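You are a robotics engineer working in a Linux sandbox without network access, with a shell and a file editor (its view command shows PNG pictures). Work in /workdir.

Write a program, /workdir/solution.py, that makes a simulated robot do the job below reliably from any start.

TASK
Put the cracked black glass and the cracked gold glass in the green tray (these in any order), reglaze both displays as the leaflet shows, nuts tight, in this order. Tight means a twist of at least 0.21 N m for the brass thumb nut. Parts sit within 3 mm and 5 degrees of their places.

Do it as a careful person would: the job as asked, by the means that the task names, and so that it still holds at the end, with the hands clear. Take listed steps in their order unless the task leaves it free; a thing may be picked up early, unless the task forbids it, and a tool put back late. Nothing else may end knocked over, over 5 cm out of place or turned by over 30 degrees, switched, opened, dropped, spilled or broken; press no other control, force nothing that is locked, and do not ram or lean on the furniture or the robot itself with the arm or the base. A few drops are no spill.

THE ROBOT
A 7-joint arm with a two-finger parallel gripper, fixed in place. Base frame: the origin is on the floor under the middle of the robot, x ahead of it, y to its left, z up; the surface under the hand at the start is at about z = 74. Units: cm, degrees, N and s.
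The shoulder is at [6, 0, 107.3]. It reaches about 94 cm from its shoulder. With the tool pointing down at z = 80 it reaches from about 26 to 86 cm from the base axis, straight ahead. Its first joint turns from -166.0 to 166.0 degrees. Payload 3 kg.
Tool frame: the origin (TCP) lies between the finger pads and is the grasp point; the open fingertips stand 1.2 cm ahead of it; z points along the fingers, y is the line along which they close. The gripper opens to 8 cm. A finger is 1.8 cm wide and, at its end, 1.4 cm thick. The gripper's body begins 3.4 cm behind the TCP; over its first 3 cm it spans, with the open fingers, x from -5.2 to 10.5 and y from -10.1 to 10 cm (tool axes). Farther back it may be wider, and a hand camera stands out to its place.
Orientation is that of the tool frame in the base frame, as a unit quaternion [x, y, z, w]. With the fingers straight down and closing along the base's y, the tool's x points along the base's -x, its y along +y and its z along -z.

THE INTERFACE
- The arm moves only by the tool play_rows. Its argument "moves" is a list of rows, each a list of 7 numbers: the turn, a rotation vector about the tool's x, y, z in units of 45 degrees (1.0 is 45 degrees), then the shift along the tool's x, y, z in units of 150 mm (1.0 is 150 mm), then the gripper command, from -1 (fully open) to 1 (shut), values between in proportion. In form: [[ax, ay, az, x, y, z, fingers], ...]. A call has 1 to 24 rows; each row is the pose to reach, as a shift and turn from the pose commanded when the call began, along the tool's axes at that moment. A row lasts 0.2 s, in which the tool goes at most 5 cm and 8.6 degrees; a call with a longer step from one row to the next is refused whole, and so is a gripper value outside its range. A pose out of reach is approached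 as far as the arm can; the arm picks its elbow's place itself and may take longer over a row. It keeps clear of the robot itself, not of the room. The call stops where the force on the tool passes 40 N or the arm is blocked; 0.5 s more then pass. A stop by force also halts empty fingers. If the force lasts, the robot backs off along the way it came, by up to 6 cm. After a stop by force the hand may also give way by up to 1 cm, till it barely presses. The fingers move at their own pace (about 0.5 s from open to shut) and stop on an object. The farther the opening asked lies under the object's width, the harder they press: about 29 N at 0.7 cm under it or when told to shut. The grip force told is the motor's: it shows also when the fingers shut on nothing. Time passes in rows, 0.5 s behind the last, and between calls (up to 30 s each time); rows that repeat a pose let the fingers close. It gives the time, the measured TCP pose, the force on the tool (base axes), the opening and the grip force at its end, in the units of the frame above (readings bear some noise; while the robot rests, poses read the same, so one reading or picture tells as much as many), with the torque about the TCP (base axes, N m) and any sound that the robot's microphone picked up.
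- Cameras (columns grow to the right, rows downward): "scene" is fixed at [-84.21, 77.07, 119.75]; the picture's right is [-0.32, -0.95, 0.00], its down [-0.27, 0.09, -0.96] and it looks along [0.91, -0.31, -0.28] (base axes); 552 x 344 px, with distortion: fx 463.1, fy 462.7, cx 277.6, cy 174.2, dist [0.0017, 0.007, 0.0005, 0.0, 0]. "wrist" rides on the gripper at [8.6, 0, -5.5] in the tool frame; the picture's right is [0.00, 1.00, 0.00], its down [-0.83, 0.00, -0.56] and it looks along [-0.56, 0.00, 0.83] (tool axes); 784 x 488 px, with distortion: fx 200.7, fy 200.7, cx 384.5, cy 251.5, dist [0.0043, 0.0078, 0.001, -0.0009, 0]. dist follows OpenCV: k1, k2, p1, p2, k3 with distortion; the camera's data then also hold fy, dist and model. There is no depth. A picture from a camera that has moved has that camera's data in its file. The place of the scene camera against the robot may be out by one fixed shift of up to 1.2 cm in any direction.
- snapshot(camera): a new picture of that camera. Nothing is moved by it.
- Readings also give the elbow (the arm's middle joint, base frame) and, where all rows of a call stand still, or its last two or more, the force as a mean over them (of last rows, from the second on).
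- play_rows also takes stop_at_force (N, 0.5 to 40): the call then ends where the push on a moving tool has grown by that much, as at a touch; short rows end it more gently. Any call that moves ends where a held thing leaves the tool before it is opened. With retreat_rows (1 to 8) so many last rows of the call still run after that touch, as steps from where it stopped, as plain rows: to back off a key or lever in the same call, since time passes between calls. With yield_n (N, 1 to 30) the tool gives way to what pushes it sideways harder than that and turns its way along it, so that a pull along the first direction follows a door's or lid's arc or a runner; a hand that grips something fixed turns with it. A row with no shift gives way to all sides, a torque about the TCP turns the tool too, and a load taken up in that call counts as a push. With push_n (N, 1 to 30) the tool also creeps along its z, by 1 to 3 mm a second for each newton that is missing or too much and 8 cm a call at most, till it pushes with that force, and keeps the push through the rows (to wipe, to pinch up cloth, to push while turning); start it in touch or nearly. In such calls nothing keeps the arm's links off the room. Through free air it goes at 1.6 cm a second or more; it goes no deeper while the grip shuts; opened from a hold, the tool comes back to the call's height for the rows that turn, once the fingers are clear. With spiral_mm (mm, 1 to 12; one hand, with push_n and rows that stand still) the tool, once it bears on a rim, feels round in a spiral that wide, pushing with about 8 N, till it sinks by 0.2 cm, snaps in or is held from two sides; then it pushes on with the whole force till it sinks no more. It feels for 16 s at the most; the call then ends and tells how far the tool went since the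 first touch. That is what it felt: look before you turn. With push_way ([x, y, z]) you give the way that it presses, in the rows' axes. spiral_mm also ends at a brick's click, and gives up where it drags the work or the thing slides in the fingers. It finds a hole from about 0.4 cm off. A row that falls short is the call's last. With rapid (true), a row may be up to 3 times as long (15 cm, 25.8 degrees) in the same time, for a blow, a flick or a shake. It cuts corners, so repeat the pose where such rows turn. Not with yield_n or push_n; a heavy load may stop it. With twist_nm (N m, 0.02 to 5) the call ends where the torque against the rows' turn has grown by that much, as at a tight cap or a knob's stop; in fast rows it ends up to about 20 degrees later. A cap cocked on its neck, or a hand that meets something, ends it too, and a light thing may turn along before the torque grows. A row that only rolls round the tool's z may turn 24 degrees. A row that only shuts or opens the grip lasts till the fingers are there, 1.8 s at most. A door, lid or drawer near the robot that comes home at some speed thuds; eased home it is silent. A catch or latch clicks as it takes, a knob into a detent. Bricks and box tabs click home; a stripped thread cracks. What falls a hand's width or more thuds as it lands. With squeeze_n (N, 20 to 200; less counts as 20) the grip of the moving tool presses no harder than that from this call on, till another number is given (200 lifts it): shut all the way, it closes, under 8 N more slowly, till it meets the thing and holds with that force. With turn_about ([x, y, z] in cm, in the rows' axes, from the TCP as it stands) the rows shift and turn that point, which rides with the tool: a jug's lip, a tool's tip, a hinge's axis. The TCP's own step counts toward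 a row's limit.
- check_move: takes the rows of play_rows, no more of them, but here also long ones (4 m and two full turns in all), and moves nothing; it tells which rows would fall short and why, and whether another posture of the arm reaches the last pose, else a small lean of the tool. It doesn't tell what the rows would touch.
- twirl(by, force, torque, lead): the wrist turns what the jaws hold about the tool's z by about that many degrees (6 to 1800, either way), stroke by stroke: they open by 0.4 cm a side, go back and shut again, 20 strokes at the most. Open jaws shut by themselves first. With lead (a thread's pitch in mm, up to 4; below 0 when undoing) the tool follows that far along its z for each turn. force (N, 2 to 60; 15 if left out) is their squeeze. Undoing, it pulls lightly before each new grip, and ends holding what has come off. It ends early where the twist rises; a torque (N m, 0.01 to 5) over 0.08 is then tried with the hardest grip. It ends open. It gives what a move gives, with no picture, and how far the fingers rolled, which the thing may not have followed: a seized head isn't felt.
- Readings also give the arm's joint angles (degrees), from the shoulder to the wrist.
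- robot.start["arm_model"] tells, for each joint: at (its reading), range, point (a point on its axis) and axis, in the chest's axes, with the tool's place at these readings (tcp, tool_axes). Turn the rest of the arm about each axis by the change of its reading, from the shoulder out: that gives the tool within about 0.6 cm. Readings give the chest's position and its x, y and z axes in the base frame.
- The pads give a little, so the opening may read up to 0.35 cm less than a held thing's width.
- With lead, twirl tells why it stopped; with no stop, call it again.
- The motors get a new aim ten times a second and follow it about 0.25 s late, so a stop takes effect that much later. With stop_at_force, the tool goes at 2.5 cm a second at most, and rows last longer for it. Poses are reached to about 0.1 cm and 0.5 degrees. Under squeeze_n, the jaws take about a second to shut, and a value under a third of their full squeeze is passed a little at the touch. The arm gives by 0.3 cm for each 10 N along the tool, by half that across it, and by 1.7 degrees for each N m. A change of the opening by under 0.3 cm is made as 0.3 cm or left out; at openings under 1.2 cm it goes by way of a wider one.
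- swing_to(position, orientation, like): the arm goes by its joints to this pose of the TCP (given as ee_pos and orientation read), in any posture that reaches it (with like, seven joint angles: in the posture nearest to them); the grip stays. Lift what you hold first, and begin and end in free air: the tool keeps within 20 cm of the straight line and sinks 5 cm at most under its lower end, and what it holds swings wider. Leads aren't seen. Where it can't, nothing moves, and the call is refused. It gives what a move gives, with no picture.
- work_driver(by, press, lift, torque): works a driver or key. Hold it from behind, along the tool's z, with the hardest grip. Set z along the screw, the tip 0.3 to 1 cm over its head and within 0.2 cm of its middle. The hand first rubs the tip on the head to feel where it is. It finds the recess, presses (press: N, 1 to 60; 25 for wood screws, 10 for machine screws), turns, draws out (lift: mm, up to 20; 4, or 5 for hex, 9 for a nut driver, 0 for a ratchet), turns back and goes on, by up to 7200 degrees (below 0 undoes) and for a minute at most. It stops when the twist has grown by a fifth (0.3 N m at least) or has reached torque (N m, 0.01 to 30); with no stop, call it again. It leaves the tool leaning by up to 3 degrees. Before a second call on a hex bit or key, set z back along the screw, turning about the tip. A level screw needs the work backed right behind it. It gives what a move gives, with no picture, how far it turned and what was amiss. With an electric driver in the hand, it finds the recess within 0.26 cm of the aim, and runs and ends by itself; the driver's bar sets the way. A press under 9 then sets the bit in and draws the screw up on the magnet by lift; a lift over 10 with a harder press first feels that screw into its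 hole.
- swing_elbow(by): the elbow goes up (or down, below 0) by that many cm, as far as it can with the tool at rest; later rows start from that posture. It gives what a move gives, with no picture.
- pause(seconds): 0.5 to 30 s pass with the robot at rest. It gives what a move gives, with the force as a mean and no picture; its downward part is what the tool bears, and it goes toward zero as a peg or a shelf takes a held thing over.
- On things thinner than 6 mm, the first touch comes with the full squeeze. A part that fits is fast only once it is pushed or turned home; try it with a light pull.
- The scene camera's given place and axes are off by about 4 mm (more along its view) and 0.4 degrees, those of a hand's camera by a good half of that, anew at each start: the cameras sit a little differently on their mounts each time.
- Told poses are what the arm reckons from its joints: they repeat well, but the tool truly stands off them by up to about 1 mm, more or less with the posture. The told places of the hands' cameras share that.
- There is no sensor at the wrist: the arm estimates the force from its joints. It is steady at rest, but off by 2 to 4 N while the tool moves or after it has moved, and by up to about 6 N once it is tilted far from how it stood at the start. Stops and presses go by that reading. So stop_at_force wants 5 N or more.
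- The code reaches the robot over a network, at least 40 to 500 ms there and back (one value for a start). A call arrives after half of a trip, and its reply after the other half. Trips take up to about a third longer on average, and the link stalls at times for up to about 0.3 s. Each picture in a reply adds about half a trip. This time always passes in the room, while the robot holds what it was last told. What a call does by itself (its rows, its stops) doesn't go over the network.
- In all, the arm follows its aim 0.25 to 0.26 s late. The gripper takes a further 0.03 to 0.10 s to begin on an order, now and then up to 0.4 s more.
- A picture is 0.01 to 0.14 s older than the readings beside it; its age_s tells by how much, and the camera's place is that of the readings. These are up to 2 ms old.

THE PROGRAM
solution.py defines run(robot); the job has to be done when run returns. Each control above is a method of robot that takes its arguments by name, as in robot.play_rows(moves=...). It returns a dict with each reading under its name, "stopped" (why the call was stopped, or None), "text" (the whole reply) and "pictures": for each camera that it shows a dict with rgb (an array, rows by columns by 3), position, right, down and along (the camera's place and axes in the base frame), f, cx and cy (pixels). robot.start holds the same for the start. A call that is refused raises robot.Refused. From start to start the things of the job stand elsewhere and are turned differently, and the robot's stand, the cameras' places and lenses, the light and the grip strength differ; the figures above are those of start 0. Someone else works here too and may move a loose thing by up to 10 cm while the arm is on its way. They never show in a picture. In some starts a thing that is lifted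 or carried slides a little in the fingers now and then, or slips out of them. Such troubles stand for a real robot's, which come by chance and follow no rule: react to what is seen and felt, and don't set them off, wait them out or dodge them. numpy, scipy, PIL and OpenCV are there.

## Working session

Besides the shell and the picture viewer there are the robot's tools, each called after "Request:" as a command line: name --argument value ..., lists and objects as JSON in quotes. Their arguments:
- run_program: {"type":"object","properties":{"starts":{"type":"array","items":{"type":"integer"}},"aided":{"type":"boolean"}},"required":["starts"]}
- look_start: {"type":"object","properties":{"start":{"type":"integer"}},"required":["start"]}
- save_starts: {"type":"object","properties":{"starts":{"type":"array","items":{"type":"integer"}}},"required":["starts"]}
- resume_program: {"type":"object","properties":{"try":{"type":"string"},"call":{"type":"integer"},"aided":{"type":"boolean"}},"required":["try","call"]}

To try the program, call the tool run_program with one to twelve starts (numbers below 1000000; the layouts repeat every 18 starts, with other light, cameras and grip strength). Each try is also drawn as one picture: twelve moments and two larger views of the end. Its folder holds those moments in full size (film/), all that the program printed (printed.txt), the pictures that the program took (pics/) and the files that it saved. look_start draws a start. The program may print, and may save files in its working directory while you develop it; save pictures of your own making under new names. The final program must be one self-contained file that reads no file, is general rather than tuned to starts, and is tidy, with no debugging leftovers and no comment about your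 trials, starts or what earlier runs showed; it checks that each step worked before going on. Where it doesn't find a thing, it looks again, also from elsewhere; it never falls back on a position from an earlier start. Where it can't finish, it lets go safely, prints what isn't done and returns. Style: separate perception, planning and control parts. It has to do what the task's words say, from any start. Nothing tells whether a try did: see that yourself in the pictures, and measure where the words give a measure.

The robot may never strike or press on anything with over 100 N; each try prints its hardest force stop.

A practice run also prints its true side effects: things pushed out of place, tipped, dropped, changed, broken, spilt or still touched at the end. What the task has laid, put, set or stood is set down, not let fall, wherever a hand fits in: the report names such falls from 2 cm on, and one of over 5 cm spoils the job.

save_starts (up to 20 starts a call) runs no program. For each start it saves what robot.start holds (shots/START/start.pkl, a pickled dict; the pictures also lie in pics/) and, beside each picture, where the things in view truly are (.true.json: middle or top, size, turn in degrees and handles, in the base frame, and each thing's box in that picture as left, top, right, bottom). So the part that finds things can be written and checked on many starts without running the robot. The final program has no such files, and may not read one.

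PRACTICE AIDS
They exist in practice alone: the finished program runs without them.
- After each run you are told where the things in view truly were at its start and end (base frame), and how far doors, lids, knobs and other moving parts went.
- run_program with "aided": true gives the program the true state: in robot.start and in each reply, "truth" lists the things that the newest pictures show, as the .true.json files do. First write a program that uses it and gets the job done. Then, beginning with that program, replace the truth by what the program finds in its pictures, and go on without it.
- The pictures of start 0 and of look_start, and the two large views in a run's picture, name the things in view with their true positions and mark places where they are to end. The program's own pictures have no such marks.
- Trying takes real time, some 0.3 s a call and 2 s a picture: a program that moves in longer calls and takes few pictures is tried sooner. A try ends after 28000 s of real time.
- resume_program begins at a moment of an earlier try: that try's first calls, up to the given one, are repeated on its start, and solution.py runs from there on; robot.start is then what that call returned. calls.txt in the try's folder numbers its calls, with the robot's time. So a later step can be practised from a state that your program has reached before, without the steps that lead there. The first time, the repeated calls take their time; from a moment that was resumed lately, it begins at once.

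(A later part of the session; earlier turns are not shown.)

```bash
cd /workdir && cat src/c_perception.py
```

```text
# ============================================================================
# Perception
# ============================================================================

CLOSELY, WIDELY = (6, 4, 2.5, 1.5), (10, 6, 4, 2.5, 1.5)      # pixels that a fit searches, pass by pass


class Calibration:
    """Corrections to what a camera tells: its mount (6), focal length, centre (2) and k1."""
    SPREAD = np.array([.3, .3, .3, .3, .3, .3, .7, .7, .7, .002])

    def __init__(self):
        self.values = np.zeros(len(self.SPREAD))


def camera_pose(shot):
    axes = np.column_stack([shot["right"], shot["down"], shot["along"]])
    return motion(np.r_[shot["position"], Rotation.from_matrix(axes).as_rotvec(degrees=True)])


class Picture:
    """A picture with the camera that took it and, for each pixel, the height under which nothing shows."""
    BLIND = 1000.0

    def __init__(self, shot, calibration, told=None):
        self.rgb = np.asarray(shot["rgb"], np.float32)
        self.calibration = calibration
        self.lens = [shot["f"], shot.get("fy", shot["f"]), shot["cx"], shot["cy"]]
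        self.distortion = list(shot.get("dist", [0.0] * 5))
        self.told = camera_pose(shot) if told is None else told
        self.veil = np.full(self.rgb.shape[:2], self.BLIND, np.float32)
        self.veil[4:-4, 4:-4] = 0

    @property
    def camera(self):
        return self.told @ motion(self.calibration.values[:6])

    def project(self, points):
        """Pixels of points; those out of the field of view land far off the picture."""
        camera = self.camera
        local = (points - camera[:3, 3]) @ camera[:3, :3]
        depth = np.maximum(local[..., 2], 1e-3)
        x, y = np.clip(local[..., 0] / depth, -3, 3), np.clip(local[..., 1] / depth, -3, 3)
        df, dx, dy, dk = self.calibration.values[6:]
        fx, fy, cx, cy = self.lens
        k1, k2, p1, p2, k3 = self.distortion
        r2 = x * x + y * y
        radial = 1 + r2 * (k1 + dk + r2 * (k2 + r2 * k3))
        u = (fx + df) * (x * radial + 2 * p1 * x * y + p2 * (r2 + 2 * x * x)) + cx + dx - 0.5
        v = (fy + df) * (y * radial + p1 * (r2 + 2 * y * y) + 2 * p2 * x * y) + cy + dy - 0.5
        return np.stack([u, v], axis=-1)

    def sample(self, pixels, image=None, mode=cv2.INTER_LINEAR):
        grid = pixels.astype(np.float32)
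        return cv2.remap(self.rgb if image is None else image, grid[..., 0], grid[..., 1], mode,
                         borderMode=cv2.BORDER_REPLICATE)

    def sees(self, pixels, points):
        """Which of some points show at their pixels."""
        veil = self.sample(np.array(pixels, ndmin=3), self.veil, cv2.INTER_NEAREST)
        return points[..., 2] > veil.reshape(points.shape[:-1])

    @cached_property
    def hues(self):
        """Redness, yellowness and lightness of each pixel."""
        red, green, blue = cv2.split(cv2.GaussianBlur(self.rgb, (0, 0), 0.8))
        total = red + green + blue + 30
        return np.dstack([(red - green) / total, (green - blue) / total,
                          total / np.float32(np.percentile(total[:300:4, ::4], 65))])

    def painted(self, pixels, paints):
        """Which pixels show their paint."""
        hues, ranges = self.sample(pixels, self.hues), PAINTS[paints]
        return ((hues > ranges[..., 0]) & (hues < ranges[..., 1])).all(-1)

    def cover(self, corners, margin=4, height=BLIND):
        """Distrust the pixels behind a convex body, for all that lies under a height."""
        hull = cv2.convexHull(np.clip(self.project(corners), -3000, 3000).astype(np.int32))
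        veil = np.zeros_like(self.veil)
        cv2.fillConvexPoly(veil, hull, height)
        cv2.polylines(veil, [hull], True, height, 2 * margin)
        np.maximum(self.veil, veil, out=self.veil)

    def cover_gripper(self, tool, opening):
        """Distrust the pixels behind the fingers and the hand."""
        for side in (-1, 1):
            tip = box((-.9, .9), (opening / 2, opening / 2 + 1.5), (-.6, 1.2))
            shank = np.vstack([box((-.9, .9), (opening / 2 + 1, opening / 2 + 1.6), (-.5,)),
                               box((-1.1, 1.1), (opening / 2 + .6, opening / 2 + 2.9), (-3.4,))])
            for body in (tip, shank):
                self.cover(transform(tool, body * [1, side, 1]), 6)
        self.cover(transform(tool, box((-5, 2.6), (-10, 10), (-3.4, -5))), 6)


@dataclass
class Sighting:
    kind: Kind
    pose: np.ndarray
    support: float                # how well the pictures confirm the edges in view, from 0 to 1
    visible: float                # share of the edge points that are in view
    likeness: float               # share of the spots in view that have their paint
    pictures: list

    @property
    def merit(self):
        return self.support * (0.5 + 0.5 * self.likeness) * min(1.0, self.visible / 0.5)

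    def lacks(self, marks):
        """Whether the places of some dark dashes on the part are in view, and blank."""
        across = box((-0.15, 0, 0.15), np.linspace(-0.4, 0.4, 17), (0,))
        contrasts = []
        for picture in self.pictures:
            points = transform(self.pose, marks[:, None] + across)
            pixels = picture.project(points)
            if picture.sees(pixels, points).all():
                light = picture.sample(pixels, mode=cv2.INTER_CUBIC).reshape(len(marks), 3, 17, 3).mean((1, 3))
                beside = np.minimum(light[:, :4].max(1), light[:, -4:].max(1))
                contrasts.append(np.median(1 - light[:, 5:12].min(1) / (beside + 1e-6)))
        return max(contrasts, default=1.0) < 0.05


def find_edges(picture, edges, frame, reach):
    """Search along each edge's normal, `reach` pixels either way, for a step of its tone.

    Returns the edge points in view (in the part's frame), the pixels found for them, the
    normals in the picture, which of the points were found and which lie on lengthwise edges.
    """
    points, normals = edges[:, :3].copy(), np.c_[edges[:, 3:5], np.zeros(len(edges))]
    eye = np.linalg.solve(frame, picture.camera[:, 3])[:3]
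    from_below = eye[2] < 0.7
    points[:, 2] -= edges[:, 5] * ((((eye - points) * normals).sum(1) > 0) != from_below)
    pixels = picture.project(transform(frame, points))
    in_view = picture.sees(pixels, transform(frame, points))
    points, normals, pixels = points[in_view], normals[in_view], pixels[in_view]
    if not len(points):
        return points, pixels, pixels, np.zeros(0, bool), np.zeros(0, bool)
    along = picture.project(transform(frame, points + 0.02 * np.cross([0, 0, 1], normals))) - pixels
    along /= np.linalg.norm(along, axis=1, keepdims=True) + 1e-12
    outward = np.c_[-along[:, 1], along[:, 0]] * (-1 if from_below else 1)
    offsets = np.arange(-reach - 2.5, reach + 2.6, 0.25)
    grid = pixels[:, None] + offsets[None, :, None] * outward[:, None]
    colours = sum(picture.sample(grid + k * along[:, None], mode=cv2.INTER_CUBIC) for k in (-1, 0, 1))
    profile = np.einsum("nsc,nc->ns", colours / 3, TONES[edges[in_view, 6].astype(int)])
    slope = -4 * gaussian_filter1d(profile, 2.5, axis=1, order=1)
    peaks = (slope >= np.roll(slope, 1, 1)) & (slope > np.roll(slope, -1, 1)) & (abs(offsets) <= reach)
    merit = np.where(peaks, slope * np.exp(-0.8 * (offsets / reach) ** 2), 0)
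    best, rows = merit.argmax(1).clip(1, len(offsets) - 2), np.arange(len(points))
    before, top, after = (slope[rows, best + k] for k in (-1, 0, 1))
    fraction = np.clip((after - before) / (2 * (2 * top - before - after) + 1e-9), -1, 1)
    found = pixels + (offsets[best] + 0.25 * fraction)[:, None] * outward
    return points, found, outward, peaks[rows, best] & (top > 2.0), abs(normals[:, 0]) > 0.7


def misfit(picture, frame, matches):
    """How many pixels the found edges lie off those of a part at this pose."""
    points, found, outward, valid, _ = matches
    return ((picture.project(transform(frame, points[valid])) - found[valid]) * outward[valid]).sum(1)


def judge(kind, frame, pictures):
    """How well a part at this pose explains the pictures; its sides and ends count alike."""
    agreed, sides, paints, drawing = [], [], [], frame @ kind.drawing
    for picture in pictures:
        matches = find_edges(picture, kind.edges, drawing, 1.5)
        close = matches[3].copy()
        close[matches[3]] = abs(misfit(picture, drawing, matches)) < 0.9
        agreed.append(close)
        sides.append(matches[4])
        points = transform(drawing, kind.spots[None, :, :3])
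        pixels = picture.project(points)
        paints.append(picture.painted(pixels, kind.spots[:, 3].astype(int))[picture.sees(pixels, points)])
    visible = max(map(len, agreed)) / len(kind.edges)
    agreed, sides, paints = map(np.concatenate, (agreed, sides, paints))
    shares = [agreed[group].sum() / max(group.sum(), 3) for group in (sides, ~sides)]
    likeness = paints.mean() if len(paints) else 0.0
    return Sighting(kind, frame, float(np.sqrt(np.prod(shares))), visible, likeness, pictures)


def fit(kind, guess, pictures, spread, reaches=CLOSELY, pivot=None):
    """Refine a pose on the edges.

    `spread` tells how far it may be off along and about the axes of `pivot`, or else its own.
    """
    pivot = guess if pivot is None else pivot
    spread, step, lever = np.asarray(spread, float), np.zeros(6), np.linalg.solve(pivot, guess)
    for reach in reaches:
        matches = [find_edges(p, kind.edges, pivot @ motion(step) @ lever @ kind.drawing, reach) for p in pictures]
        scale = max(0.3, reach / 4)

        def errors(trial):
            frame = pivot @ motion(trial) @ lever @ kind.drawing
            return np.concatenate([misfit(p, frame, m) for p, m in zip(pictures, matches)])

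        error = errors(step)
        slopes = np.column_stack([errors(step + 1e-3 * axis) - error for axis in np.eye(6)]) / 1e-3
        for _ in range(5):
            weighted = slopes.T / (scale ** 2 + error ** 2) / 4
            change = np.linalg.solve(weighted @ slopes + np.diag(spread ** -2),
                                     weighted @ error + step / spread ** 2)
            step, error = step - change, error - slopes @ change
    return judge(kind, pivot @ motion(step) @ lever, pictures)


def track(kind, guess, pictures, contact):
    """Fit a part that the fingers hold at the level pose `contact`; it may have slid or swung there."""
    best, bonus = fit(kind, guess, pictures, kind.grip.play, pivot=contact), 0.06
    for slide, swing in product((0, -0.5, 0.5, -1.0), (0, 5, -5, 12, -12, 22, -22)):
        if best.support > 0.8:
            break
        start = contact @ motion([0, 0, slide, 0, swing, 0]) @ np.linalg.solve(contact, guess)
        other = fit(kind, start, pictures, kind.grip.play, WIDELY, contact)
        if other.merit > best.merit + bonus:
            best, bonus = other, 0.0
    return best


def detect(kind, pictures, area, extent, heights, spread, tilts=()):
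    """All likely places of a part in an area, at some heights over it and some tilts; the best first."""
    middle = pose(z=kind.size[2] / 2)
    turns = [pose()] + [middle @ motion([0, 0, 0, sign * x, sign * y, 0]) @ np.linalg.inv(middle)
                        for x, y in tilts for sign in (1, -1)]
    sightings = [fit(kind, place @ turn, pictures, spread, WIDELY if tilts else CLOSELY)
                 for height in heights
                 for score, place in search(kind, pictures, area @ pose(z=height), extent, count=kind.count + 3)
                 for turn in turns if score > 0.12]
    sightings.sort(key=lambda s: -s.merit)
    sightings += [fit(kind, s.pose @ pose(yaw=180), pictures, spread) for s in sightings[:12] if kind.symmetry == 360]
    distinct = []
    for sighting in sorted(sightings, key=lambda s: -s.merit):
        if all(apart(sighting.pose, other.pose) > 0.8 * min(kind.size[:2]) for other in distinct):
            distinct.append(sighting)
    return distinct


def calibrate(calibration, pictures, guess):
    """Fit the wrist camera's corrections and the mould's pose to pictures from all round."""
    def apply(numbers):
        calibration.values = numbers[4:] * Calibration.SPREAD
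        return guess @ pose(*numbers[:4])

    numbers = np.r_[np.zeros(4), calibration.values / Calibration.SPREAD]
    for reach in (9, 6, 4, 2.5, 1.5):
        mould = apply(numbers)
        matches = [find_edges(p, EMPTY_MOULD.edges, mould, reach) for p in pictures]

        def errors(trial):
            frame = apply(trial)
            return np.concatenate([misfit(p, frame, m) for p, m in zip(pictures, matches)] + [trial[4:]])

        numbers = least_squares(errors, numbers, loss="soft_l1", f_scale=reach / 6, max_nfev=12).x
    return judge(EMPTY_MOULD, apply(numbers), pictures)


def search(kind, pictures, area, extent, turns=None, count=4, scale=4.0):
    """The best matches of a part that lies in the xy plane of the pose `area`.

    The pictures are redrawn as seen from above at `scale` pixels a cm, and the part's
    edges and spots are slid and turned over them, `extent` cm either way from the area's origin.
    Returns pairs of a score (at most 1) and a pose, the best first.
    """
    edges = kind.edges
    radius = max(np.hypot(*points[:, :2].T).max() for points in (edges, kind.spots))
    border = int(radius * scale) + 2
    half = (np.array(extent) * scale).astype(int)
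    xs, ys = (np.arange(-h - border, h + border + 1) / scale for h in half)
    layers = edges[:, [2, 5, 6]]
    slopes = {(z, wall, tone): [slope_map(pictures, area @ pose(z=level), xs, ys, TONES[int(tone)])
                                for level in ((z, z - wall) if wall > 0.5 else (z,))]
              for z, wall, tone in np.unique(layers, axis=0)}
    paints = {(z, paint): paint_map(pictures, area @ pose(z=z), xs, ys, int(paint))
              for z, paint in np.unique(kind.spots[:, 2:], axis=0)}
    if turns is None:
        turns = np.arange(0, kind.symmetry, min(6.0, 100 / (radius * scale)))
    columns, rows = 2 * half + 1
    best, best_turn = np.full((rows, columns), -1, np.float32), np.zeros((rows, columns))
    for turn in turns:
        turned = pose(yaw=turn)[:2, :2].T
        edge_cells, spot_cells = (np.rint(points[:, :2] @ turned * scale).astype(int) + border
                                  for points in (edges, kind.spots))
        score, across = np.zeros_like(best), {}
        for (i, j), (nx, ny), layer in zip(edge_cells, (edges[:, 3:5] @ turned).round(2), layers):
            key = (nx, ny, *layer)
            if key not in across:
                across[key] = np.max([cv2.addWeighted(x, -nx, y, -ny, 0) for x, y in slopes[key[2:]]], axis=0)
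            score += across[key][j:j + rows, i:i + columns]
        likeness = sum(paints[tuple(layer)][j:j + rows, i:i + columns]
                       for (i, j), layer in zip(spot_cells, kind.spots[:, 2:])) / len(kind.spots)
        score *= (0.2 + 0.8 * likeness ** 2) / len(edges)
        best_turn[score > best] = turn
        np.maximum(best, score, out=best)
    matches = []
    for _ in range(count):
        j, i = np.unravel_index(best.argmax(), best.shape)
        place = pose(xs[i + border], ys[j + border], 0, best_turn[j, i])
        matches.append((float(best[j, i]), area @ place))
        cv2.circle(best, (int(i), int(j)), int(0.7 * min(kind.size[:2]) * scale), -1, -1)
    return matches


def blend(pictures, plane, xs, ys, draw):
    """Merge what `draw` makes of each picture on a plane; the nearest view weighs most."""
    x, y = np.meshgrid(xs, ys)
    points = transform(plane, np.stack([x, y, np.zeros_like(x)], axis=-1))
    total, weight = 0.0, 1e-12
    for picture in pictures:
        pixels = picture.project(points)
        seen = cv2.erode(picture.sees(pixels, points).astype(np.uint8), np.ones((3, 3)))
        nearness = seen * np.linalg.norm(points - picture.camera[:3, 3], axis=-1) ** -3
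        total, weight = total + nearness * draw(picture, pixels), weight + nearness
    return (total / weight).astype(np.float32)


def slope_map(pictures, plane, xs, ys, tone):
    """The direction in which a tone rises, at each spot of a plane; shorter where it is faint."""
    def draw(picture, pixels):
        drawn = picture.sample(pixels, cv2.GaussianBlur(picture.rgb @ tone, (0, 0), 0.6))
        drawn = cv2.GaussianBlur(drawn, (0, 0), 0.7)
        slope = np.array([cv2.Sobel(drawn, -1, 1, 0), cv2.Sobel(drawn, -1, 0, 1)]) / 8
        return slope / (np.hypot(*slope) + 4)

    return blend(pictures, plane, xs, ys, draw)


def paint_map(pictures, plane, xs, ys, paint):
    return blend(pictures, plane, xs, ys, lambda picture, pixels: picture.painted(pixels, paint))
```

```bash
cd /workdir && cat src/d_planning.py
```

```text
# ============================================================================
# Planning
# ============================================================================

POINTING_DOWN = motion([0, 0, 0, 0, 180, 0])
FINGERTIPS = 1.2                  # ahead of the TCP
WRIST_TURN = (-108.0, 203.0)      # the tool's heading, counted from the arm's own direction
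WRIST_BEHIND, WRIST_ASIDE, WRIST_REACH = 20.7, 8.8, 71.2
HAND = np.vstack([grid((-3.3, 3.3), (-10.1, 10.1), -3.4, 1.5), grid((-5.2, 10.5), (-3, 3), -3.4, 1.5)])
ARM = np.vstack([HAND[HAND[:, 0] < -3] - [0, 0, depth] for depth in (1.5, 3, 5)]
                + [grid((-7, 7), (-7, 7), z, 3.5) for z in (-10, -18, -28)])
LEANS = (0, 6, 12, 18, 24, 30, -6, -12, -18)
RELEASE_GAP = 0.3                 # between each finger and a part that is let go
HIGHEST_RELEASE = 1.3             # over a seat, where the fingers cannot go lower
LONGEST_DRAG = 12
LEANING = 8                       # the tilt from which a part is taken to lean on something
FREE_BENCH = (-45, -18), (36, 30)                 # its corners in the mould's frame


def tool_pose(x, y, z, heading, pitch=0.0, roll=0.0):
    """The tool pointing down, with its camera looking towards `heading`."""
    return pose(x, y, z, heading) @ motion([0, 0, 0, roll, pitch, 0]) @ POINTING_DOWN


def heading_of(tool):
    return yaw_of(tool @ POINTING_DOWN)


def at_height(frame, z):
    return raised(frame, z - frame[2, 3])


class Kinematics:
    """What the arm can reach, and the way between two poses that its wrist allows."""

    def __init__(self, start):
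        self.shoulder = np.add(start["chest position"], start["arm_model"]["point"][0])

    def bearing(self, tool):
        wrist = tool[:3, 3] - WRIST_BEHIND * tool[:3, 2] - self.shoulder
        return np.degrees(np.arctan2(wrist[1], wrist[0]))

    def wrist_turn(self, tool, near=np.mean(WRIST_TURN)):
        return near + wrap(heading_of(tool) - self.bearing(tool) - near)

    def slack(self, tool):
        """How many cm the arm could stretch or fold farther; below 0 if a pose is out of reach."""
        to_flange = tool[:3, 3] - WRIST_BEHIND * tool[:3, 2] - self.shoulder
        axial = to_flange @ tool[:3, 2]
        radial = np.sqrt(to_flange @ to_flange - axial ** 2) - WRIST_ASIDE
        return min(WRIST_REACH - np.hypot(axial, radial), radial - 15)

    def reaches(self, tool):
        return self.slack(tool) > 0 and WRIST_TURN[0] < self.wrist_turn(tool) < WRIST_TURN[1]

    def strain(self, tool):
        """A cost for a pose near the arm's limits; infinite if it, or the way down to it, is out of reach."""
        if not (self.reaches(tool) and self.reaches(raised(tool, 6))):
            return np.inf
        turn = self.wrist_turn(tool)
        return abs(turn - 20) / 60 + 0.5 * max(turn - 185, 0) + 8 * max(1.0 - self.slack(tool), 0)

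    def path(self, start, wrist_turn, targets, stride):
        """Poses along straight lines through the targets, at most `stride` cm apart."""
        def numbers(tool, turn):
            lean = tool[:3, :3] @ tool_pose(0, 0, 0, heading_of(tool))[:3, :3].T
            return np.r_[tool[:3, 3], Rotation.from_matrix(lean).as_rotvec(degrees=True),
                         self.bearing(tool) + turn]

        wrist_turn = self.wrist_turn(start, wrist_turn)
        waypoints = [numbers(start, wrist_turn)]
        for target in targets:
            turn = self.wrist_turn(target, wrist_turn)
            if abs(turn - wrist_turn) > 20:
                turn = self.wrist_turn(target)
            wrist_turn, change = turn, numbers(target, turn) - waypoints[-1]
            count = max(1, int(np.ceil(max(np.linalg.norm(change[:3]) / stride,
                                           np.hypot(np.linalg.norm(change[3:6]), change[6]) / 7.5))))
            strides = np.r_[0.35, 0.7, np.ones(count - 1), 0.7, 0.35] if count > 2 else np.ones(count)
            waypoints += list(waypoints[-1] + np.outer(np.cumsum(strides) / strides.sum(), change))
        return [motion(w[:6]) @ tool_pose(0, 0, 0, w[6]) for w in waypoints[1:]]


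class Relief:
    """The top faces of all that the hand must not touch, over a level floor."""

    def __init__(self, bodies, floor):
        frames = np.array([place @ middle for place, faces in bodies for middle, _ in faces]).reshape(-1, 4, 4)
        frames[:, :3, 2] = (0, 0, 1)
        self.inverses = np.linalg.inv(frames)
        self.halves = np.array([halves for _, faces in bodies for _, halves in faces]).reshape(-1, 2)
        self.floor = floor

    def clearances(self, points, margin=0.0):
        """How far each point can sink before it meets a face that is widened by a margin."""
        local = self.inverses[:, :3, :3] @ points.T + self.inverses[:, :3, 3:]
        over = (abs(local[:, :2]) < self.halves[..., None] + margin).all(1)
        return np.minimum(local[:, 2].min(0, where=over, initial=np.inf), points[:, 2] - self.floor)

    def room(self, points, margin=0.0):
        return self.clearances(points, margin).min(initial=np.inf)

    def emerged(self, kind, frame):
        """A tilted pose, raised by as much as its lower half dips into what lies under it."""
        points = transform(frame, kind.underside)
        room = self.clearances(points[points[:, 2] < frame[2, 3]])
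        return raised(frame, -room.min(where=room > -0.35, initial=0.0))

    def bed(self, kind, frame):
        """The pose in which a part comes to rest on what lies under it."""
        room = self.clearances(transform(frame, kind.underside))
        under = room > -0.35
        if not under.any():
            return frame
        plane = np.c_[np.ones(under.sum()), kind.underside[under, :2]]
        sink, along_x, along_y = linprog([-1, 0, 0], plane, room[under], bounds=[(-9, 9), (-1, 1), (-1, 1)]).x
        return raised(frame, -sink) @ motion([0, 0, 0, *np.degrees([-along_y, along_x]), 0])

    def slide(self, kind, frame, way):
        """The poses of a part, cm by cm, as it is dragged till it is stopped; and whether it grazes anything."""
        core = (abs(kind.underside[:, :2]) < np.array(kind.size[:2]) / 2 - 0.5).all(1)
        for _ in range(LONGEST_DRAG):
            points = transform(frame, kind.underside)
            free = self.clearances(points) > -0.15
            if any(self.room(points[free & core] + [*share * way, 0]) < -0.15 for share in (0.25, 0.5, 0.75, 1)):
                return
            frame = self.bed(kind, pose(*way) @ frame)
            yield frame, self.room(transform(frame, kind.underside), 0.25) < -0.35


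def joined(first, second):
    """Whether two pedestals belong to one rest."""
    return any(apart(first @ pose(side * REST_PITCH), second) < 1.2 for side in (1, -1))


def finger_points(narrowest, widest):
    """Points on the undersides of the fingers as they move between two openings."""
    back = widest / 2 + 1.4
    finger = np.vstack([grid((-0.9, 0.9), (narrowest / 2, back), FINGERTIPS, 0.45),
                        grid((-1.1, 1.1), (back, back + 1.5), -0.8, 0.6)])
    return np.vstack([finger, finger * [1, -1, 1]])


@dataclass(eq=False)
class Part:
    kind: Kind
    pose: np.ndarray
    hold: np.ndarray = None       # its pose in the tool's frame, while it is in the hand
    host: "Part" = None           # the tray or the mould, once it is in its place there
    handled: bool = False         # whether it has been in the hand
    misses: list = field(default_factory=list)    # tool poses at which it could not be taken
    drags: list = field(default_factory=list)     # directions in which it has been dragged

    def tool_for(self, goal, height=0.0):
        """The pose of the tool that holds it this high over a goal."""
        return raised(goal, height) @ np.linalg.inv(self.hold)


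@dataclass
class Seat:
    """Where a part is to end, and how it gets there."""
    host: Part                    # the tray or the mould
    place: np.ndarray             # in the frame of the host
    guided: float                 # the height over the seat from which guides surround it
    slack: tuple = (0.3, 0.27)    # how far its corners may end off: sideways and upwards
    studded: bool = False         # whether the way down over studs may have to be felt for
    walled: bool = False          # whether a part can be led in along a wall
    symmetry: float = 360.0       # the turn after which any part lies as well in it

    @property
    def pose(self):
        return self.host.pose @ self.place

    def poses(self, kind):
        return [self.pose @ pose(yaw=turn) for turn in np.arange(0, 360, min(kind.symmetry, self.symmetry))]

    def nearest(self, kind, frame):
        return min(self.poses(kind), key=lambda goal: kind.displacement(goal, frame))

    def holds(self, kind, frame, lift=0.0):
        """Whether a part at this pose is in the seat, or no more than `lift` over it."""
        goal = self.nearest(kind, frame)
        rise = kind.rise(goal, frame)
        return (not kind.righting and kind.displacement(goal, frame) < self.slack[0]
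                and -0.6 < rise.min() and rise.max() < self.slack[1] + lift)


class TraySeat(Seat):
    def holds(self, kind, frame, lift=0.0):
        """Whether a part lies anywhere inside the tray."""
        corners = transform(np.linalg.solve(self.host.pose, frame), kind.corners)
        return (abs(corners) < (TRAY.size[0] / 2, TRAY.size[1] / 2, 2.0 + lift)).all()


@dataclass
class Grasp:
    tool: np.ndarray              # in the part's frame
    opening: float                # of the fingers on their way down
    roll: float                   # by which the fingers will turn the part as they shut
    cost: float


@dataclass
class Stroke:
    """The fingertips move a part sideways, to bring it where it can be taken."""
    tool: np.ndarray              # as they begin
    opening: float
    shift: np.ndarray
    bearing: bool = True          # whether they bear on its top; if not, they push its end


class Planner:
    """Chooses how the hand goes about a part, given what lies round it."""

    def __init__(self, relief, mould, kinematics):
        self.relief, self.mould, self.kinematics = relief, mould, kinematics

    def awkwardness(self, tool):
        """A cost for a hand that is near the arm's limits, or far out from where the bench is known to be free."""
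        distance = np.linalg.norm(transform(tool, HAND) - self.mould[:3, 3], axis=1).max()
        return self.kinematics.strain(tool) + 0.5 * max(distance - 30, 0)

    def shortfall(self, tool, span, gap, clearance):
        """How far the tool has to stay over a pose for open fingers to keep clear, and what that costs."""
        hand = self.relief.room(transform(tool, HAND), 0.8) - 0.5
        fingers = [self.relief.room(transform(tool, finger_points(span + 2 * margin, span + 2 * gap)), margin)
                   for margin in (0.08, 0.4)]
        needed, wanted = (max(0.0, clearance - min(room, hand)) for room in fingers)
        return needed, 10 * needed + 8 * min(wanted - needed, 1.0)

    def release(self, kind, tool):
        """How far over a pose the tool lets go, and what that costs."""
        height, cost = self.shortfall(tool, kind.grip.span, RELEASE_GAP, 0.1)
        return height, cost + self.kinematics.strain(tool) if height < HIGHEST_RELEASE else np.inf

    def goal(self, part, goals):
        """Of equally good poses for a part in the hand, the one that the arm suits best, or None."""
        costs = [self.release(part.kind, part.tool_for(goal))[1] for goal in goals]
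        return goals[np.argmin(costs)] if np.isfinite(min(costs)) else None

    def grasp(self, part, goals, least=np.inf):
        """The best way, under a cost of `least`, to hold a part both where it lies and at a goal; or None.

        The fingers go as deep as there is room for, so that a part may slide in them and still be held.
        For a thin part they bear lightly on what it lies on.
        """
        kind, best = part.kind, None
        grip, thickness = kind.grip, kind.size[2]
        clearance = min(0.15, thickness - 0.4)
        for roll, lean, offset, heading in product(grip.rolls, LEANS, grip.offsets, grip.headings):
            cost = (1.5 if lean < 0 else 1.0) * abs(lean) + 1.5 * abs(roll) + 0.5 * offset ** 2 - 0.4 * offset
            if cost >= least:
                continue
            tool = (part.pose @ pose(yaw=heading) @ tool_pose(offset, 0, grip.tips, 0, lean)
                    @ motion([0, 0, 0, roll, 0, 0]) @ pose(z=-FINGERTIPS))
            cost += self.awkwardness(tool)
            cost += 10 * sum(np.linalg.norm(step_between(miss, tool)) < 4 for miss in part.misses)
            if cost >= least:
                continue
            leaning, rolling = abs(np.sin(np.radians([lean, roll])))
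            span = grip.span + thickness * rolling
            options = [(*self.shortfall(tool, span, gap, clearance), gap) for gap in (0.7, 0.45, 0.25)]
            rise, crowding, gap = min(options, key=lambda option: option[1] - 5 * option[2])
            if grip.tips + rise - clearance - 0.9 * leaning + span / 2 * rolling > 0.65 * thickness:
                continue
            cost += crowding + 5 * (0.7 - gap)
            held, squared = np.linalg.solve(part.pose, raised(tool, rise)), roll if thickness > 1 else 0
            if cost < least:
                cost += min((self.release(kind, goal @ held @ motion([0, 0, 0, -squared, 0, 0]))[1]
                             for goal in goals), default=np.inf)
            if cost < least:
                best, least = Grasp(held, span + 2 * gap, squared, cost), cost
        return best

    def shift(self, part, goals):
        """The stroke that frees a part, or None. One that is wedged would jam if the fingers bore on it."""
        across, along = part.kind.ranges
        sides = (transform(part.pose, grid((x, x), along, 0, 0.5)) for x in across)
        wedged = tilt_of(part.pose) > LEANING and all(self.relief.room(side, 0.5) < 0 for side in sides)
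        return self.push(part, goals) if wedged else self.drag(part, goals)

    def push(self, part, goals):
        """The stroke that pushes a part by one end till the other can be taken, or None."""
        kind, best, least = part.kind, None, np.inf
        for turn, length in product((0, 180), (1.5, 2.5, 3.5, 4.5)):
            frame = part.pose @ pose(yaw=turn)
            way, end = levelled(frame)[:2, 1], kind.size[1] / 2
            ahead = transform(frame, grid((-2, 2), (end, end + length + 0.5), 0, 0.5))
            grasp = self.relief.room(ahead) > -0.3 and self.grasp(Part(kind, pose(*length * way) @ part.pose), goals)
            for side, reach in ((90, 0.9), (0, 1.4), (180, 1.4)) if grasp else ():
                tool = tool_pose(*transform(frame, (0, -end - reach - 0.6, 0)), yaw_of(frame) + side)
                tools = [pose(*way * s, FINGERTIPS - 0.5) @ tool for s in np.linspace(0, length + 0.6, 6)]
                cost = grasp.cost + self.awkwardness(tools[0]) + length
                if cost < least and self.clear(tools, 0):
                    best, least = Stroke(tools[0], 0, way * (length + 0.6), bearing=False), cost
        return best

    def drag(self, part, goals):
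        """The stroke that drags a part to where it lies flat and is easy to take, or None."""
        kind, best, least = part.kind, None, 140.0
        for way in map(unit, yaw_of(part.pose) + np.arange(0, 360, 22.5)):
            outlay = 12 * sum(way @ tried > 0.8 for tried in part.drags) - 20 * way @ part.pose[:2, 2]
            frames, costs = [part.pose], [np.inf]
            for frame, grazes in self.relief.slide(kind, part.pose, way):
                frames.append(frame)
                outlay += 1.5 + 5 * grazes
                if outlay >= least or self.overhang(frame) > self.overhang(part.pose):
                    break
                grasp = tilt_of(frame) < 3 and self.grasp(Part(kind, frame), goals, least - outlay)
                costs.append(grasp.cost if grasp else np.inf)
                total = outlay + min(max(costs[-margin:]) + 12 * (3 - margin) for margin in (1, 2, 3))
                if total < least:
                    strokes = (self.stroke(kind, frames, lead * way) for lead in (0, 2, 3.5, 4.5))
                    stroke = next(filter(None, strokes), None)
                    if stroke is None:
                        break
                    best, least = stroke, total
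        return best

    def overhang(self, frame):
        """How far a pose lies outside the stretch of bench that is known to be free."""
        place = np.linalg.solve(self.mould, frame)[:2, 3]
        return abs(place - place.clip(*FREE_BENCH)).max()

    def stroke(self, kind, frames, lead):
        """How the hand follows a part through some poses, bearing on it so far from its middle; or None."""
        opening, slope, spot = max(kind.grip.span / 2 - 0.7, 0), frames[0][:2, 2], lead @ frames[0][:2, :2]
        if (abs(spot) > np.maximum(np.array(kind.size[:2]) / 2 - 1, 0.3)).any():
            return None
        tops = [transform(frame, (*spot, kind.size[2])) for frame in frames]
        ways = [[tool_pose(x, y, z + FINGERTIPS, heading) for x, y, z in tops] for heading in range(0, 360, 15)]
        costs = [max(map(self.awkwardness, (tools[0], tools[-1]))) + 20 * abs(slope @ tools[0][:2, 1])
                 + sum(self.shortfall(tool, opening, 0, 0)[1] for tool in tools) if self.clear(tools, opening)
                 else np.inf for tools in ways]
        tools = ways[np.argmin(costs)]
        return Stroke(tools[0], opening, tops[-1][:2] - tops[0][:2]) if np.isfinite(min(costs)) else None

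    def clear(self, tools, opening):
        return all(self.shortfall(tool, opening, 0, 0)[0] == 0 for tool in tools)

    def perches(self, kind, pedestals):
        """The best few poses on some pedestals in which a part can be turned upright."""
        def cost(perch):
            tools = [raised(tool, height) for turn in turns_at(kind, perch) for tool in turn for height in (0, 1)]
            outwards = wrap(heading_of(tools[0]) - self.kinematics.bearing(tools[0])) if tools else 0
            if (not kind.righting.outwards[0] < outwards < kind.righting.outwards[1]
                    or self.relief.room(transform(perch, kind.underside)) < -0.1
                    or not all(map(self.kinematics.reaches, tools))
                    or any(self.relief.room(transform(tool, ARM), 0.3) < 0 for tool in tools)
                    or any(self.shortfall(tool, kind.righting.span, 0.5, 0)[0] > 0 for tool in tools)):
                return np.inf
            grips = [perch @ tool_pose(0, 0, kind.grip.tips + FINGERTIPS, kind.grip.headings[0] + turn)
                     for turn in (0, 180)]
            release = min(self.release(kind, tool)[1] + self.awkwardness(tool) for tool in grips)
            return release + abs(abs(outwards) - 80) / 20

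        perches = [top @ pose(yaw=yaw) @ kind.righting.perch for top in pedestals for yaw in range(0, 360, 15)]
        costs = [cost(perch) for perch in perches]
        return [perches[k] for k in np.argsort(costs)[:3] if np.isfinite(costs[k])]


def turns_at(kind, perch):
    """The poses of the tool in each of the turns that bring a perched part upright."""
    place = perch @ np.linalg.inv(kind.righting.perch)
    return [[place @ tool_pose(x, 0, z, 0, lean) @ pose(z=-FINGERTIPS - 0.05) for x, z, lean in turn]
            for turn in kind.righting.turns]


def slanted_way(kind, goal, rim, end):
    """Poses that dip one end of a flat part into its pocket, push it to the wall and level the part."""
    pivot = pose(0, end * kind.size[1] / 2)
    return [goal @ pose(0, end * y, rim + z) @ pivot @ motion([0, 0, 0, -end * slant, 0, 0]) @ np.linalg.inv(pivot)
            for y, z, slant in ((-0.2, 0.3, 3), (-0.2, -0.3, 3), (0.13, -0.3, 3), (0.13, -0.3, 0))]


def nudge(caught):
    """How far to aim off a seat, in its axes, after a part was caught at these poses against it."""
    pattern = [(0, 0), (0, 0), (1, 0), (-1, 0), (0, 0), (0, 1), (0, -1), (1, 1), (-1, -1)]
    downhill = sum(p[:2, 2] / np.linalg.norm(p[:2, 2]) for p in caught if tilt_of(p) > 1.2)
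    return 0.06 * (np.clip(downhill, -2, 2) + np.array(pattern[len(caught) % len(pattern)]))


def pocket(near_bar, far_bar, x, z):
    """The middle of the pocket between two guide bars that face each other."""
    near, far = transform(near_bar, (x, 0.2, 0)), transform(far_bar, (-x, 0.2, 0))
    along = far - near
    return pose(*(near + far)[:2] / 2, z, np.degrees(np.arctan2(-along[0], along[1])))
```

```bash
cd /workdir && sed -n 1,330p src/e_control.py
```

```text
# ============================================================================
# Control
# ============================================================================

class Unfinished(Exception):
    """A step of the job cannot be done."""


class Arm:
    """Moves the tool to poses in the base frame and takes pictures with its camera.

    Each move returns why the robot stopped early, or None.
    """
    WIDEST = 8.0

    def __init__(self, robot):
        self.robot = robot
        self.reading = robot.start
        self.kinematics = Kinematics(robot.start)
        self.calibration = Calibration()
        self.mount = np.linalg.solve(self.tool, camera_pose(robot.start["pictures"]["wrist"]))
        self.asked_opening = self.WIDEST
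        self.aim = self.tool      # the pose that the robot was last told; its rows count from there

    @property
    def tool(self):
        turn = Rotation.from_quat(self.reading["orientation"]).as_rotvec(degrees=True)
        return motion(np.r_[self.reading["ee_pos"], turn])

    @property
    def opening(self):
        return self.reading["grip_width"]

    def play(self, poses, **options):
        fingers = 1 - 2 * self.asked_opening / self.WIDEST
        for first in range(0, len(poses), 24):
            batch = poses[first:first + 24]
            steps = [step_between(self.aim, p) for p in batch]
            rows = [[*map(float, s[3:] / 45), *map(float, s[:3] / 15), float(fingers)] for s in steps]
            self.reading = self.robot.play_rows(moves=rows, **options)
            lag = step_between(batch[-1], self.tool)
            shift, turn = np.linalg.norm(lag.reshape(2, 3), axis=1)
            followed = shift < 0.14 and turn < 0.7 and not self.reading["stopped"]
            self.aim = batch[-1] @ motion(0.3 * lag) if followed else self.tool
            if self.reading["stopped"] or shift > 1.5 or turn > 3:
                return self.reading["stopped"] or "the arm fell short"
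        return None

    def route(self, *targets, stride=4.5):
        return self.kinematics.path(self.tool, -self.reading["joint angles"][6], targets, stride)

    def move(self, *targets, stride=4.5):
        poses = self.route(*targets, stride=stride)
        return self.play(poses + poses[-1:] * 2)

    def travel(self, target, ceiling, stride=4.5):
        """Go up to the height `ceiling`, across, and gently down to a pose."""
        start = self.tool
        over = at_height(target, max(ceiling, target[2, 3]))
        if apart(start, target) < 1.5 and np.linalg.norm(step_between(start, target)[3:]) < 8:
            return self.move(at_height(target, max(start[2, 3], target[2, 3])), target, stride=1.5)
        stopped = self.move(at_height(start, max(ceiling, start[2, 3])), over, stride=stride)
        return stopped or (self.move(target, stride=1.5) if over[2, 3] > target[2, 3] else None)

    def settle(self, target):
        """Take out what is left of the way to a pose, in hops too long for the motors to ignore."""
        for _ in range(3):
            error = step_between(self.tool, target)
            if np.linalg.norm(error[:3]) < 0.04 and np.linalg.norm(error[3:]) < 0.2:
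                break
            stopped = self.move(raised(target, 0.3), raised(target, 0.3), target, stride=1.0)
            if stopped:
                return stopped
        return None

    def lower(self, target, force=7.0, stride=0.24):
        """Go slowly to a pose nearby; a touch ends the move."""
        start = self.tool
        step = step_between(start, target)
        count = max(1, int(np.linalg.norm(step[:3]) / stride))
        poses = [start @ motion(step * k / count) for k in range(1, count + 1)]
        return self.play(poses + [target] * 2, stop_at_force=force)

    def feel_way_down(self):
        """Press lightly and circle, till what is held finds its studs and sinks."""
        return self.play([self.aim] * 3, push_n=6, spiral_mm=2, push_way=[float(-z) for z in self.tool[2, :3]])

    def rub(self, shift):
        """Move sideways while pressing lightly down."""
        return self.play([pose(*shift * k / 24) @ self.aim for k in range(1, 25)], push_n=6, stop_at_force=15)

    def lift(self, height):
        return self.move(raised(self.tool, height), stride=1.0)

    def set_opening(self, opening):
        self.asked_opening = float(np.clip(opening, 0, self.WIDEST))
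        return self.play([self.aim] * 3)

    def twirl(self, angle, squeeze, torque, pitch):
        self.reading = self.robot.twirl(by=float(angle), force=squeeze, torque=torque, lead=10 * pitch)
        self.aim, self.asked_opening = self.tool, self.opening
        return self.reading["stopped"]

    def squeeze(self, force):
        """Shut the jaws with a force, as far as they are strong enough."""
        self.asked_opening = 0.0
        self.play([self.aim] * 8, squeeze_n=force)
        corrected = force * force / max(self.reading["gripper_force"], 1.0)
        self.play([self.aim] * 5, squeeze_n=float(min(corrected, 200)))

    def resists_turning(self, force):
        """Turn a many-sided thing; returns whether it stays while the jaws ride up over its corners."""
        start, opening = self.tool, self.asked_opening
        self.squeeze(force)
        readings = [self.opening]
        for angle in range(5, 70, 5):
            if self.play([start @ pose(yaw=angle)] * 3):
                break
            readings.append(self.opening)
        self.set_opening(opening)
        return max(readings - np.minimum.accumulate(readings)) > 0.045

    def look(self):
        shot = self.robot.snapshot(camera="wrist")["pictures"]["wrist"]
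        picture = Picture(shot, self.calibration, self.tool @ self.mount)
        picture.cover_gripper(self.tool, self.opening)
        return picture


# How far a pose may be off, in the part's axes: lying flat at a known height, lying anyhow, after a fall.
FLAT = (0.5, 0.5, 0.04, 0.1, 0.1, 3.0)
ANYHOW = (0.5, 0.5, 0.3, 3.0, 3.0, 3.0)
FALLEN = (1.0, 1.0, 1.0, 12.0, 12.0, 6.0)
CONVINCING, CERTAIN = 0.5, 0.65   # merits of a sighting that is believed, and of one that ends a search


class Bench:
    """What is known of the things on the bench; carries the camera round to find out."""
    # Tool poses in the mould's frame, as the arguments of tool_pose.
    CALIBRATION_VIEWS = [(0, 3, 14, 90), (-10, 4, 12, 90), (-3, 0, 11, 180), (-6, 0, 15, 180, 22),
                         (10, 4, 12, 90), (3, 0, 11, 5), (0, 7, 14, 90, 25),
                         (-5, 3, 13, 90, 0, 22), (5, 3, 13, 90, 0, -22)]
    SURVEYS = [[(28, -8, 24, 90), (0, -8, 24, 90), (-30, -8, 24, 90)],
               [(-36, 0, 20, 110), (-20, -14, 20, 70), (-12, 5, 20, 90),
                (12, 5, 20, 90), (16, -14, 20, 110), (28, 0, 20, 70)]]
    EXTENT = (54, 33)             # of the bench round the mould
    LOOSE_KINDS = (TRAY, NEW_GLASS, PAD, GOLD_GLASS, BAR, NUT, PLATE, BLACK_GLASS)

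    def __init__(self, arm):
        self.arm = arm
        self.fixture = Part(MOULD, pose())
        self.leaflets = []
        self.pedestals = []       # the tops of those on which flat parts are supplied
        self.parts = []

    @property
    def mould(self):
        return self.fixture.pose

    @property
    def surface(self):
        return self.mould @ pose(z=-BASE_HEIGHT)

    def relief(self, without=None, floor=0.0):
        bodies = [(leaflet, LEAFLET.faces) for leaflet in self.leaflets]
        bodies += [(top, PEDESTAL.faces) for top in self.pedestals]
        bodies += [(pose(*(first + second)[:3, 3] / 2, yaw_of(first)), REST_LINK)
                   for first, second in combinations(self.pedestals, 2) if joined(first, second)]
        bodies += [(part.pose, part.kind.faces) for part in [self.fixture, *self.parts]
                   if part is not without and part.hold is None]
        return Relief(bodies, self.surface[2, 3] + floor)

    def planner(self, without=None):
        return Planner(self.relief(without), self.mould, self.arm.kinematics)

    @property
    def load(self):
        """The part in the hand, or None."""
        return next((part for part in self.parts if part.hold is not None), None)

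    def go_to(self, target):
        """Bring the tool to a pose, over all that lies on the way, and no higher than that takes."""
        arm, load = self.arm, self.load
        riders = [finger_points(*sorted([arm.opening, arm.asked_opening])), HAND + [0, 0, 0.5]]
        if load:
            riders.append(transform(load.hold, grid(*load.kind.ranges, -0.6, 1.5)))
        relief, riders = self.relief(floor=TALLEST_PART), np.vstack(riders)
        route = [arm.tool, *arm.route(at_height(target, arm.tool[2, 3]), stride=1.5)]
        room = min(relief.room(transform(tool, riders), 1.0) for tool in route)
        return arm.travel(target, arm.tool[2, 3] - room + (0.6 if load else 1.5), 3.0 if load else 4.5)

    def look(self):
        """A picture in which what the hand holds, and what the pedestals hide, is disregarded."""
        picture, load = self.arm.look(), self.load
        for top in self.pedestals:
            picture.cover(transform(top, PEDESTAL.corners), 1, top[2, 3] - 1.2)
        if load:
            picture.cover(transform(self.arm.tool @ load.hold, load.kind.corners))
        return picture

    def view(self, tool):
        """A picture from a pose, or as near to it as the arm reaches."""
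        inwards = (self.arm.kinematics.shoulder - tool[:3, 3]) * [1, 1, 0]
        for share in np.arange(0, 0.4, 0.03):
            nearer = pose(*share * inwards) @ tool
            if self.arm.kinematics.reaches(nearer):
                self.go_to(nearer)
                break
        return self.look()

    def views_of(self, place, stands=((-4, 90), (4, 90))):
        """Pictures of a place and what is round it, each from so far to its side and with such a heading."""
        x, y, _ = np.linalg.solve(self.mould, place)[:3, 3]
        return [self.view(self.mould @ tool_pose(np.clip(x, -45, 28) + side, np.clip(y + 1, -19, 14), 13, heading))
                for side, heading in stands]

    def survey(self, views):
        return [self.view(self.mould @ tool_pose(*view)) for view in views]

    def under(self, place):
        """The spot of the bench under a pose."""
        return self.surface @ pose(*np.linalg.solve(self.mould, place)[:2, 3])

    def find_mould(self):
        """Find the mould and calibrate the wrist camera on it."""
        for picture in self.distant_pictures():
            score, guess = search(EMPTY_MOULD, [picture], pose(30, 0, BENCH_HEIGHT + BASE_HEIGHT),
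                                  (55, 80), count=1, scale=2.0)[0]
            if score < 0.3:
                continue
            self.fixture.pose = guess
            self.arm.move(at_height(self.arm.tool, max(self.arm.tool[2, 3], guess[2, 3] + 24)))
            sightings = detect(EMPTY_MOULD, [self.view(guess @ tool_pose(0, 3, 22, 90))], guess, (10, 10),
                               (0, -3, 3), (1, 1, 1, 0.01, 0.01, 3))
            if not sightings or sightings[0].merit < 0.4:
                continue
            self.fixture.pose = levelled(sightings[0].pose)
            sighting = calibrate(self.arm.calibration, self.survey(self.CALIBRATION_VIEWS), self.mould)
            if sighting.support > 0.6:
                self.fixture.pose = sighting.pose
                return
        raise Unfinished("the bonding mould was not found")

    def distant_pictures(self):
        yield self.arm.look()
        yield Picture(self.arm.robot.start["pictures"]["scene"], Calibration())
        for bearing in (30, -30, 80, -80):
            self.arm.travel(pose(yaw=bearing) @ tool_pose(42, 0, BENCH_HEIGHT + 34, 0), BENCH_HEIGHT + 34)
            yield self.arm.look()

    def take_stock(self):
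        pictures = self.survey(self.SURVEYS[0])
        matches = search(LEAFLET, pictures, self.surface @ pose(-15, 25), (70, 12),
                         turns=np.arange(-21, 22, 1.5), count=6, scale=2.0)
        for score, leaflet in matches:
            if score > 0.25 and all(apart(leaflet, other) > 36 for other in self.leaflets):
                self.leaflets.append(fit(LEAFLET, leaflet, pictures, (0.01, 0.5, 0.01, 0.01, 0.01, 2)).pose)
        for kind in self.LOOSE_KINDS:
            sightings = detect(kind, pictures, self.surface, self.EXTENT, (kind.height,), FLAT)
            for sighting in self.unexplained(sightings, pictures, CONVINCING)[:kind.count]:
                self.enter(kind, sighting.pose, pictures)

    def enter(self, kind, frame, pictures):
        """Add a part to the stock, and with it what it is supplied on; a ribbon shows which way round."""
        part = Part(kind, frame)
        self.parts.append(part)
        supplied = at_height(levelled(frame), self.surface[2, 3] + kind.height)
        if abs(kind.rise(frame, supplied)).max() < 0.6:
            part.pose = supplied
            if kind in (GOLD_GLASS, BLACK_GLASS):
                part.pose = max(supplied, supplied @ pose(yaw=180),
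                                key=lambda glass: judge(DISPLAY, glass @ DISPLAY_UNDER_GLASS, pictures).merit)
                self.enter(DISPLAY, part.pose @ DISPLAY_UNDER_GLASS, pictures)
            elif kind.height:
                self.pedestals.append(supplied)
        return part

    def unexplained(self, sightings, pictures, least_merit, sought=None):
        """The sightings that lie in free space and that no known part accounts for; the best first."""
        def buried(sighting):
            bodies = [(leaflet, LEAFLET.faces) for leaflet in self.leaflets]
            bodies += [(self.mould, MOULD.faces[:1])] if sighting.kind.grip else []
            return Relief(bodies, self.surface[2, 3]).room(transform(sighting.pose, sighting.kind.corners), -0.7) < -1

        def accounts_for(part, sighting):
            return (sighting.kind.grip and apart(sighting.pose, part.pose) < 0.6 * min(sighting.kind.size[:2])
                    and fit(part.kind, part.pose, pictures, FLAT, WIDELY).merit > sighting.merit - 0.1)

        known = [part for part in self.parts if part.kind.grip and part is not sought and part.hold is None]
        clear = [s for s in sightings if s.merit > least_merit * (1.25 if s.kind in (TEETH_UP, TEETH_DOWN) else 1.0)]
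        return [s for s in sorted(clear, key=lambda s: -s.merit)
                if not buried(s) and not any(accounts_for(part, s) for part in known)]

    def recognise(self, kind, pictures, area, extent, least_merit, sought):
        """Sightings of a part, however it may lie."""
        sightings = detect(kind, pictures, area, extent, (kind.height,), FLAT)
        for posture in POSTURES.get(kind.name, [kind]) if kind.grip else ():
            sightings += detect(posture, pictures, area, extent, range(5), FALLEN, posture.tumbles)
        return self.unexplained(sightings, pictures, least_merit, sought)

    def searches(self, near):
        """Pictures, with the area that they cover: round the pose `near` first, then all over the bench."""
        if near is not None:
            yield self.views_of(near), self.under(near), (15, 15)
        for views in self.SURVEYS:
            yield self.survey(views), self.surface, self.EXTENT

    def look_for(self, kind, near=None, sought=None):
        """A sighting of a part of a kind, confirmed from three sides."""
        examined, sightings = [], []
        for pictures, area, extent in self.searches(near):
            hints = self.recognise(kind, pictures, area, extent, 0.6 * CONVINCING, sought)
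            for hint in islice((h for h in hints if all(apart(h.pose, place) > 2 for place in examined)), 3):
                examined.append(hint.pose)
                close = self.views_of(hint.pose, ((0, 150), (0, 90), (0, 30)))
                sightings += self.recognise(kind, close, self.under(hint.pose), (4, 4), CONVINCING, sought)
                if any(sighting.merit > CERTAIN for sighting in sightings):
                    return max(sightings, key=lambda s: s.merit)
        if sightings:
            return max(sightings, key=lambda s: s.merit)
        raise Unfinished(f"the {kind.name} was not found")

    def find(self, kind, near):
        """The waiting part of a kind that lies nearest to a pose."""
        waiting = [part for part in self.parts if part.kind is kind and not part.host]
        if waiting:
            return min(waiting, key=lambda part: apart(part.pose, near))
        sighting = self.look_for(kind)
```

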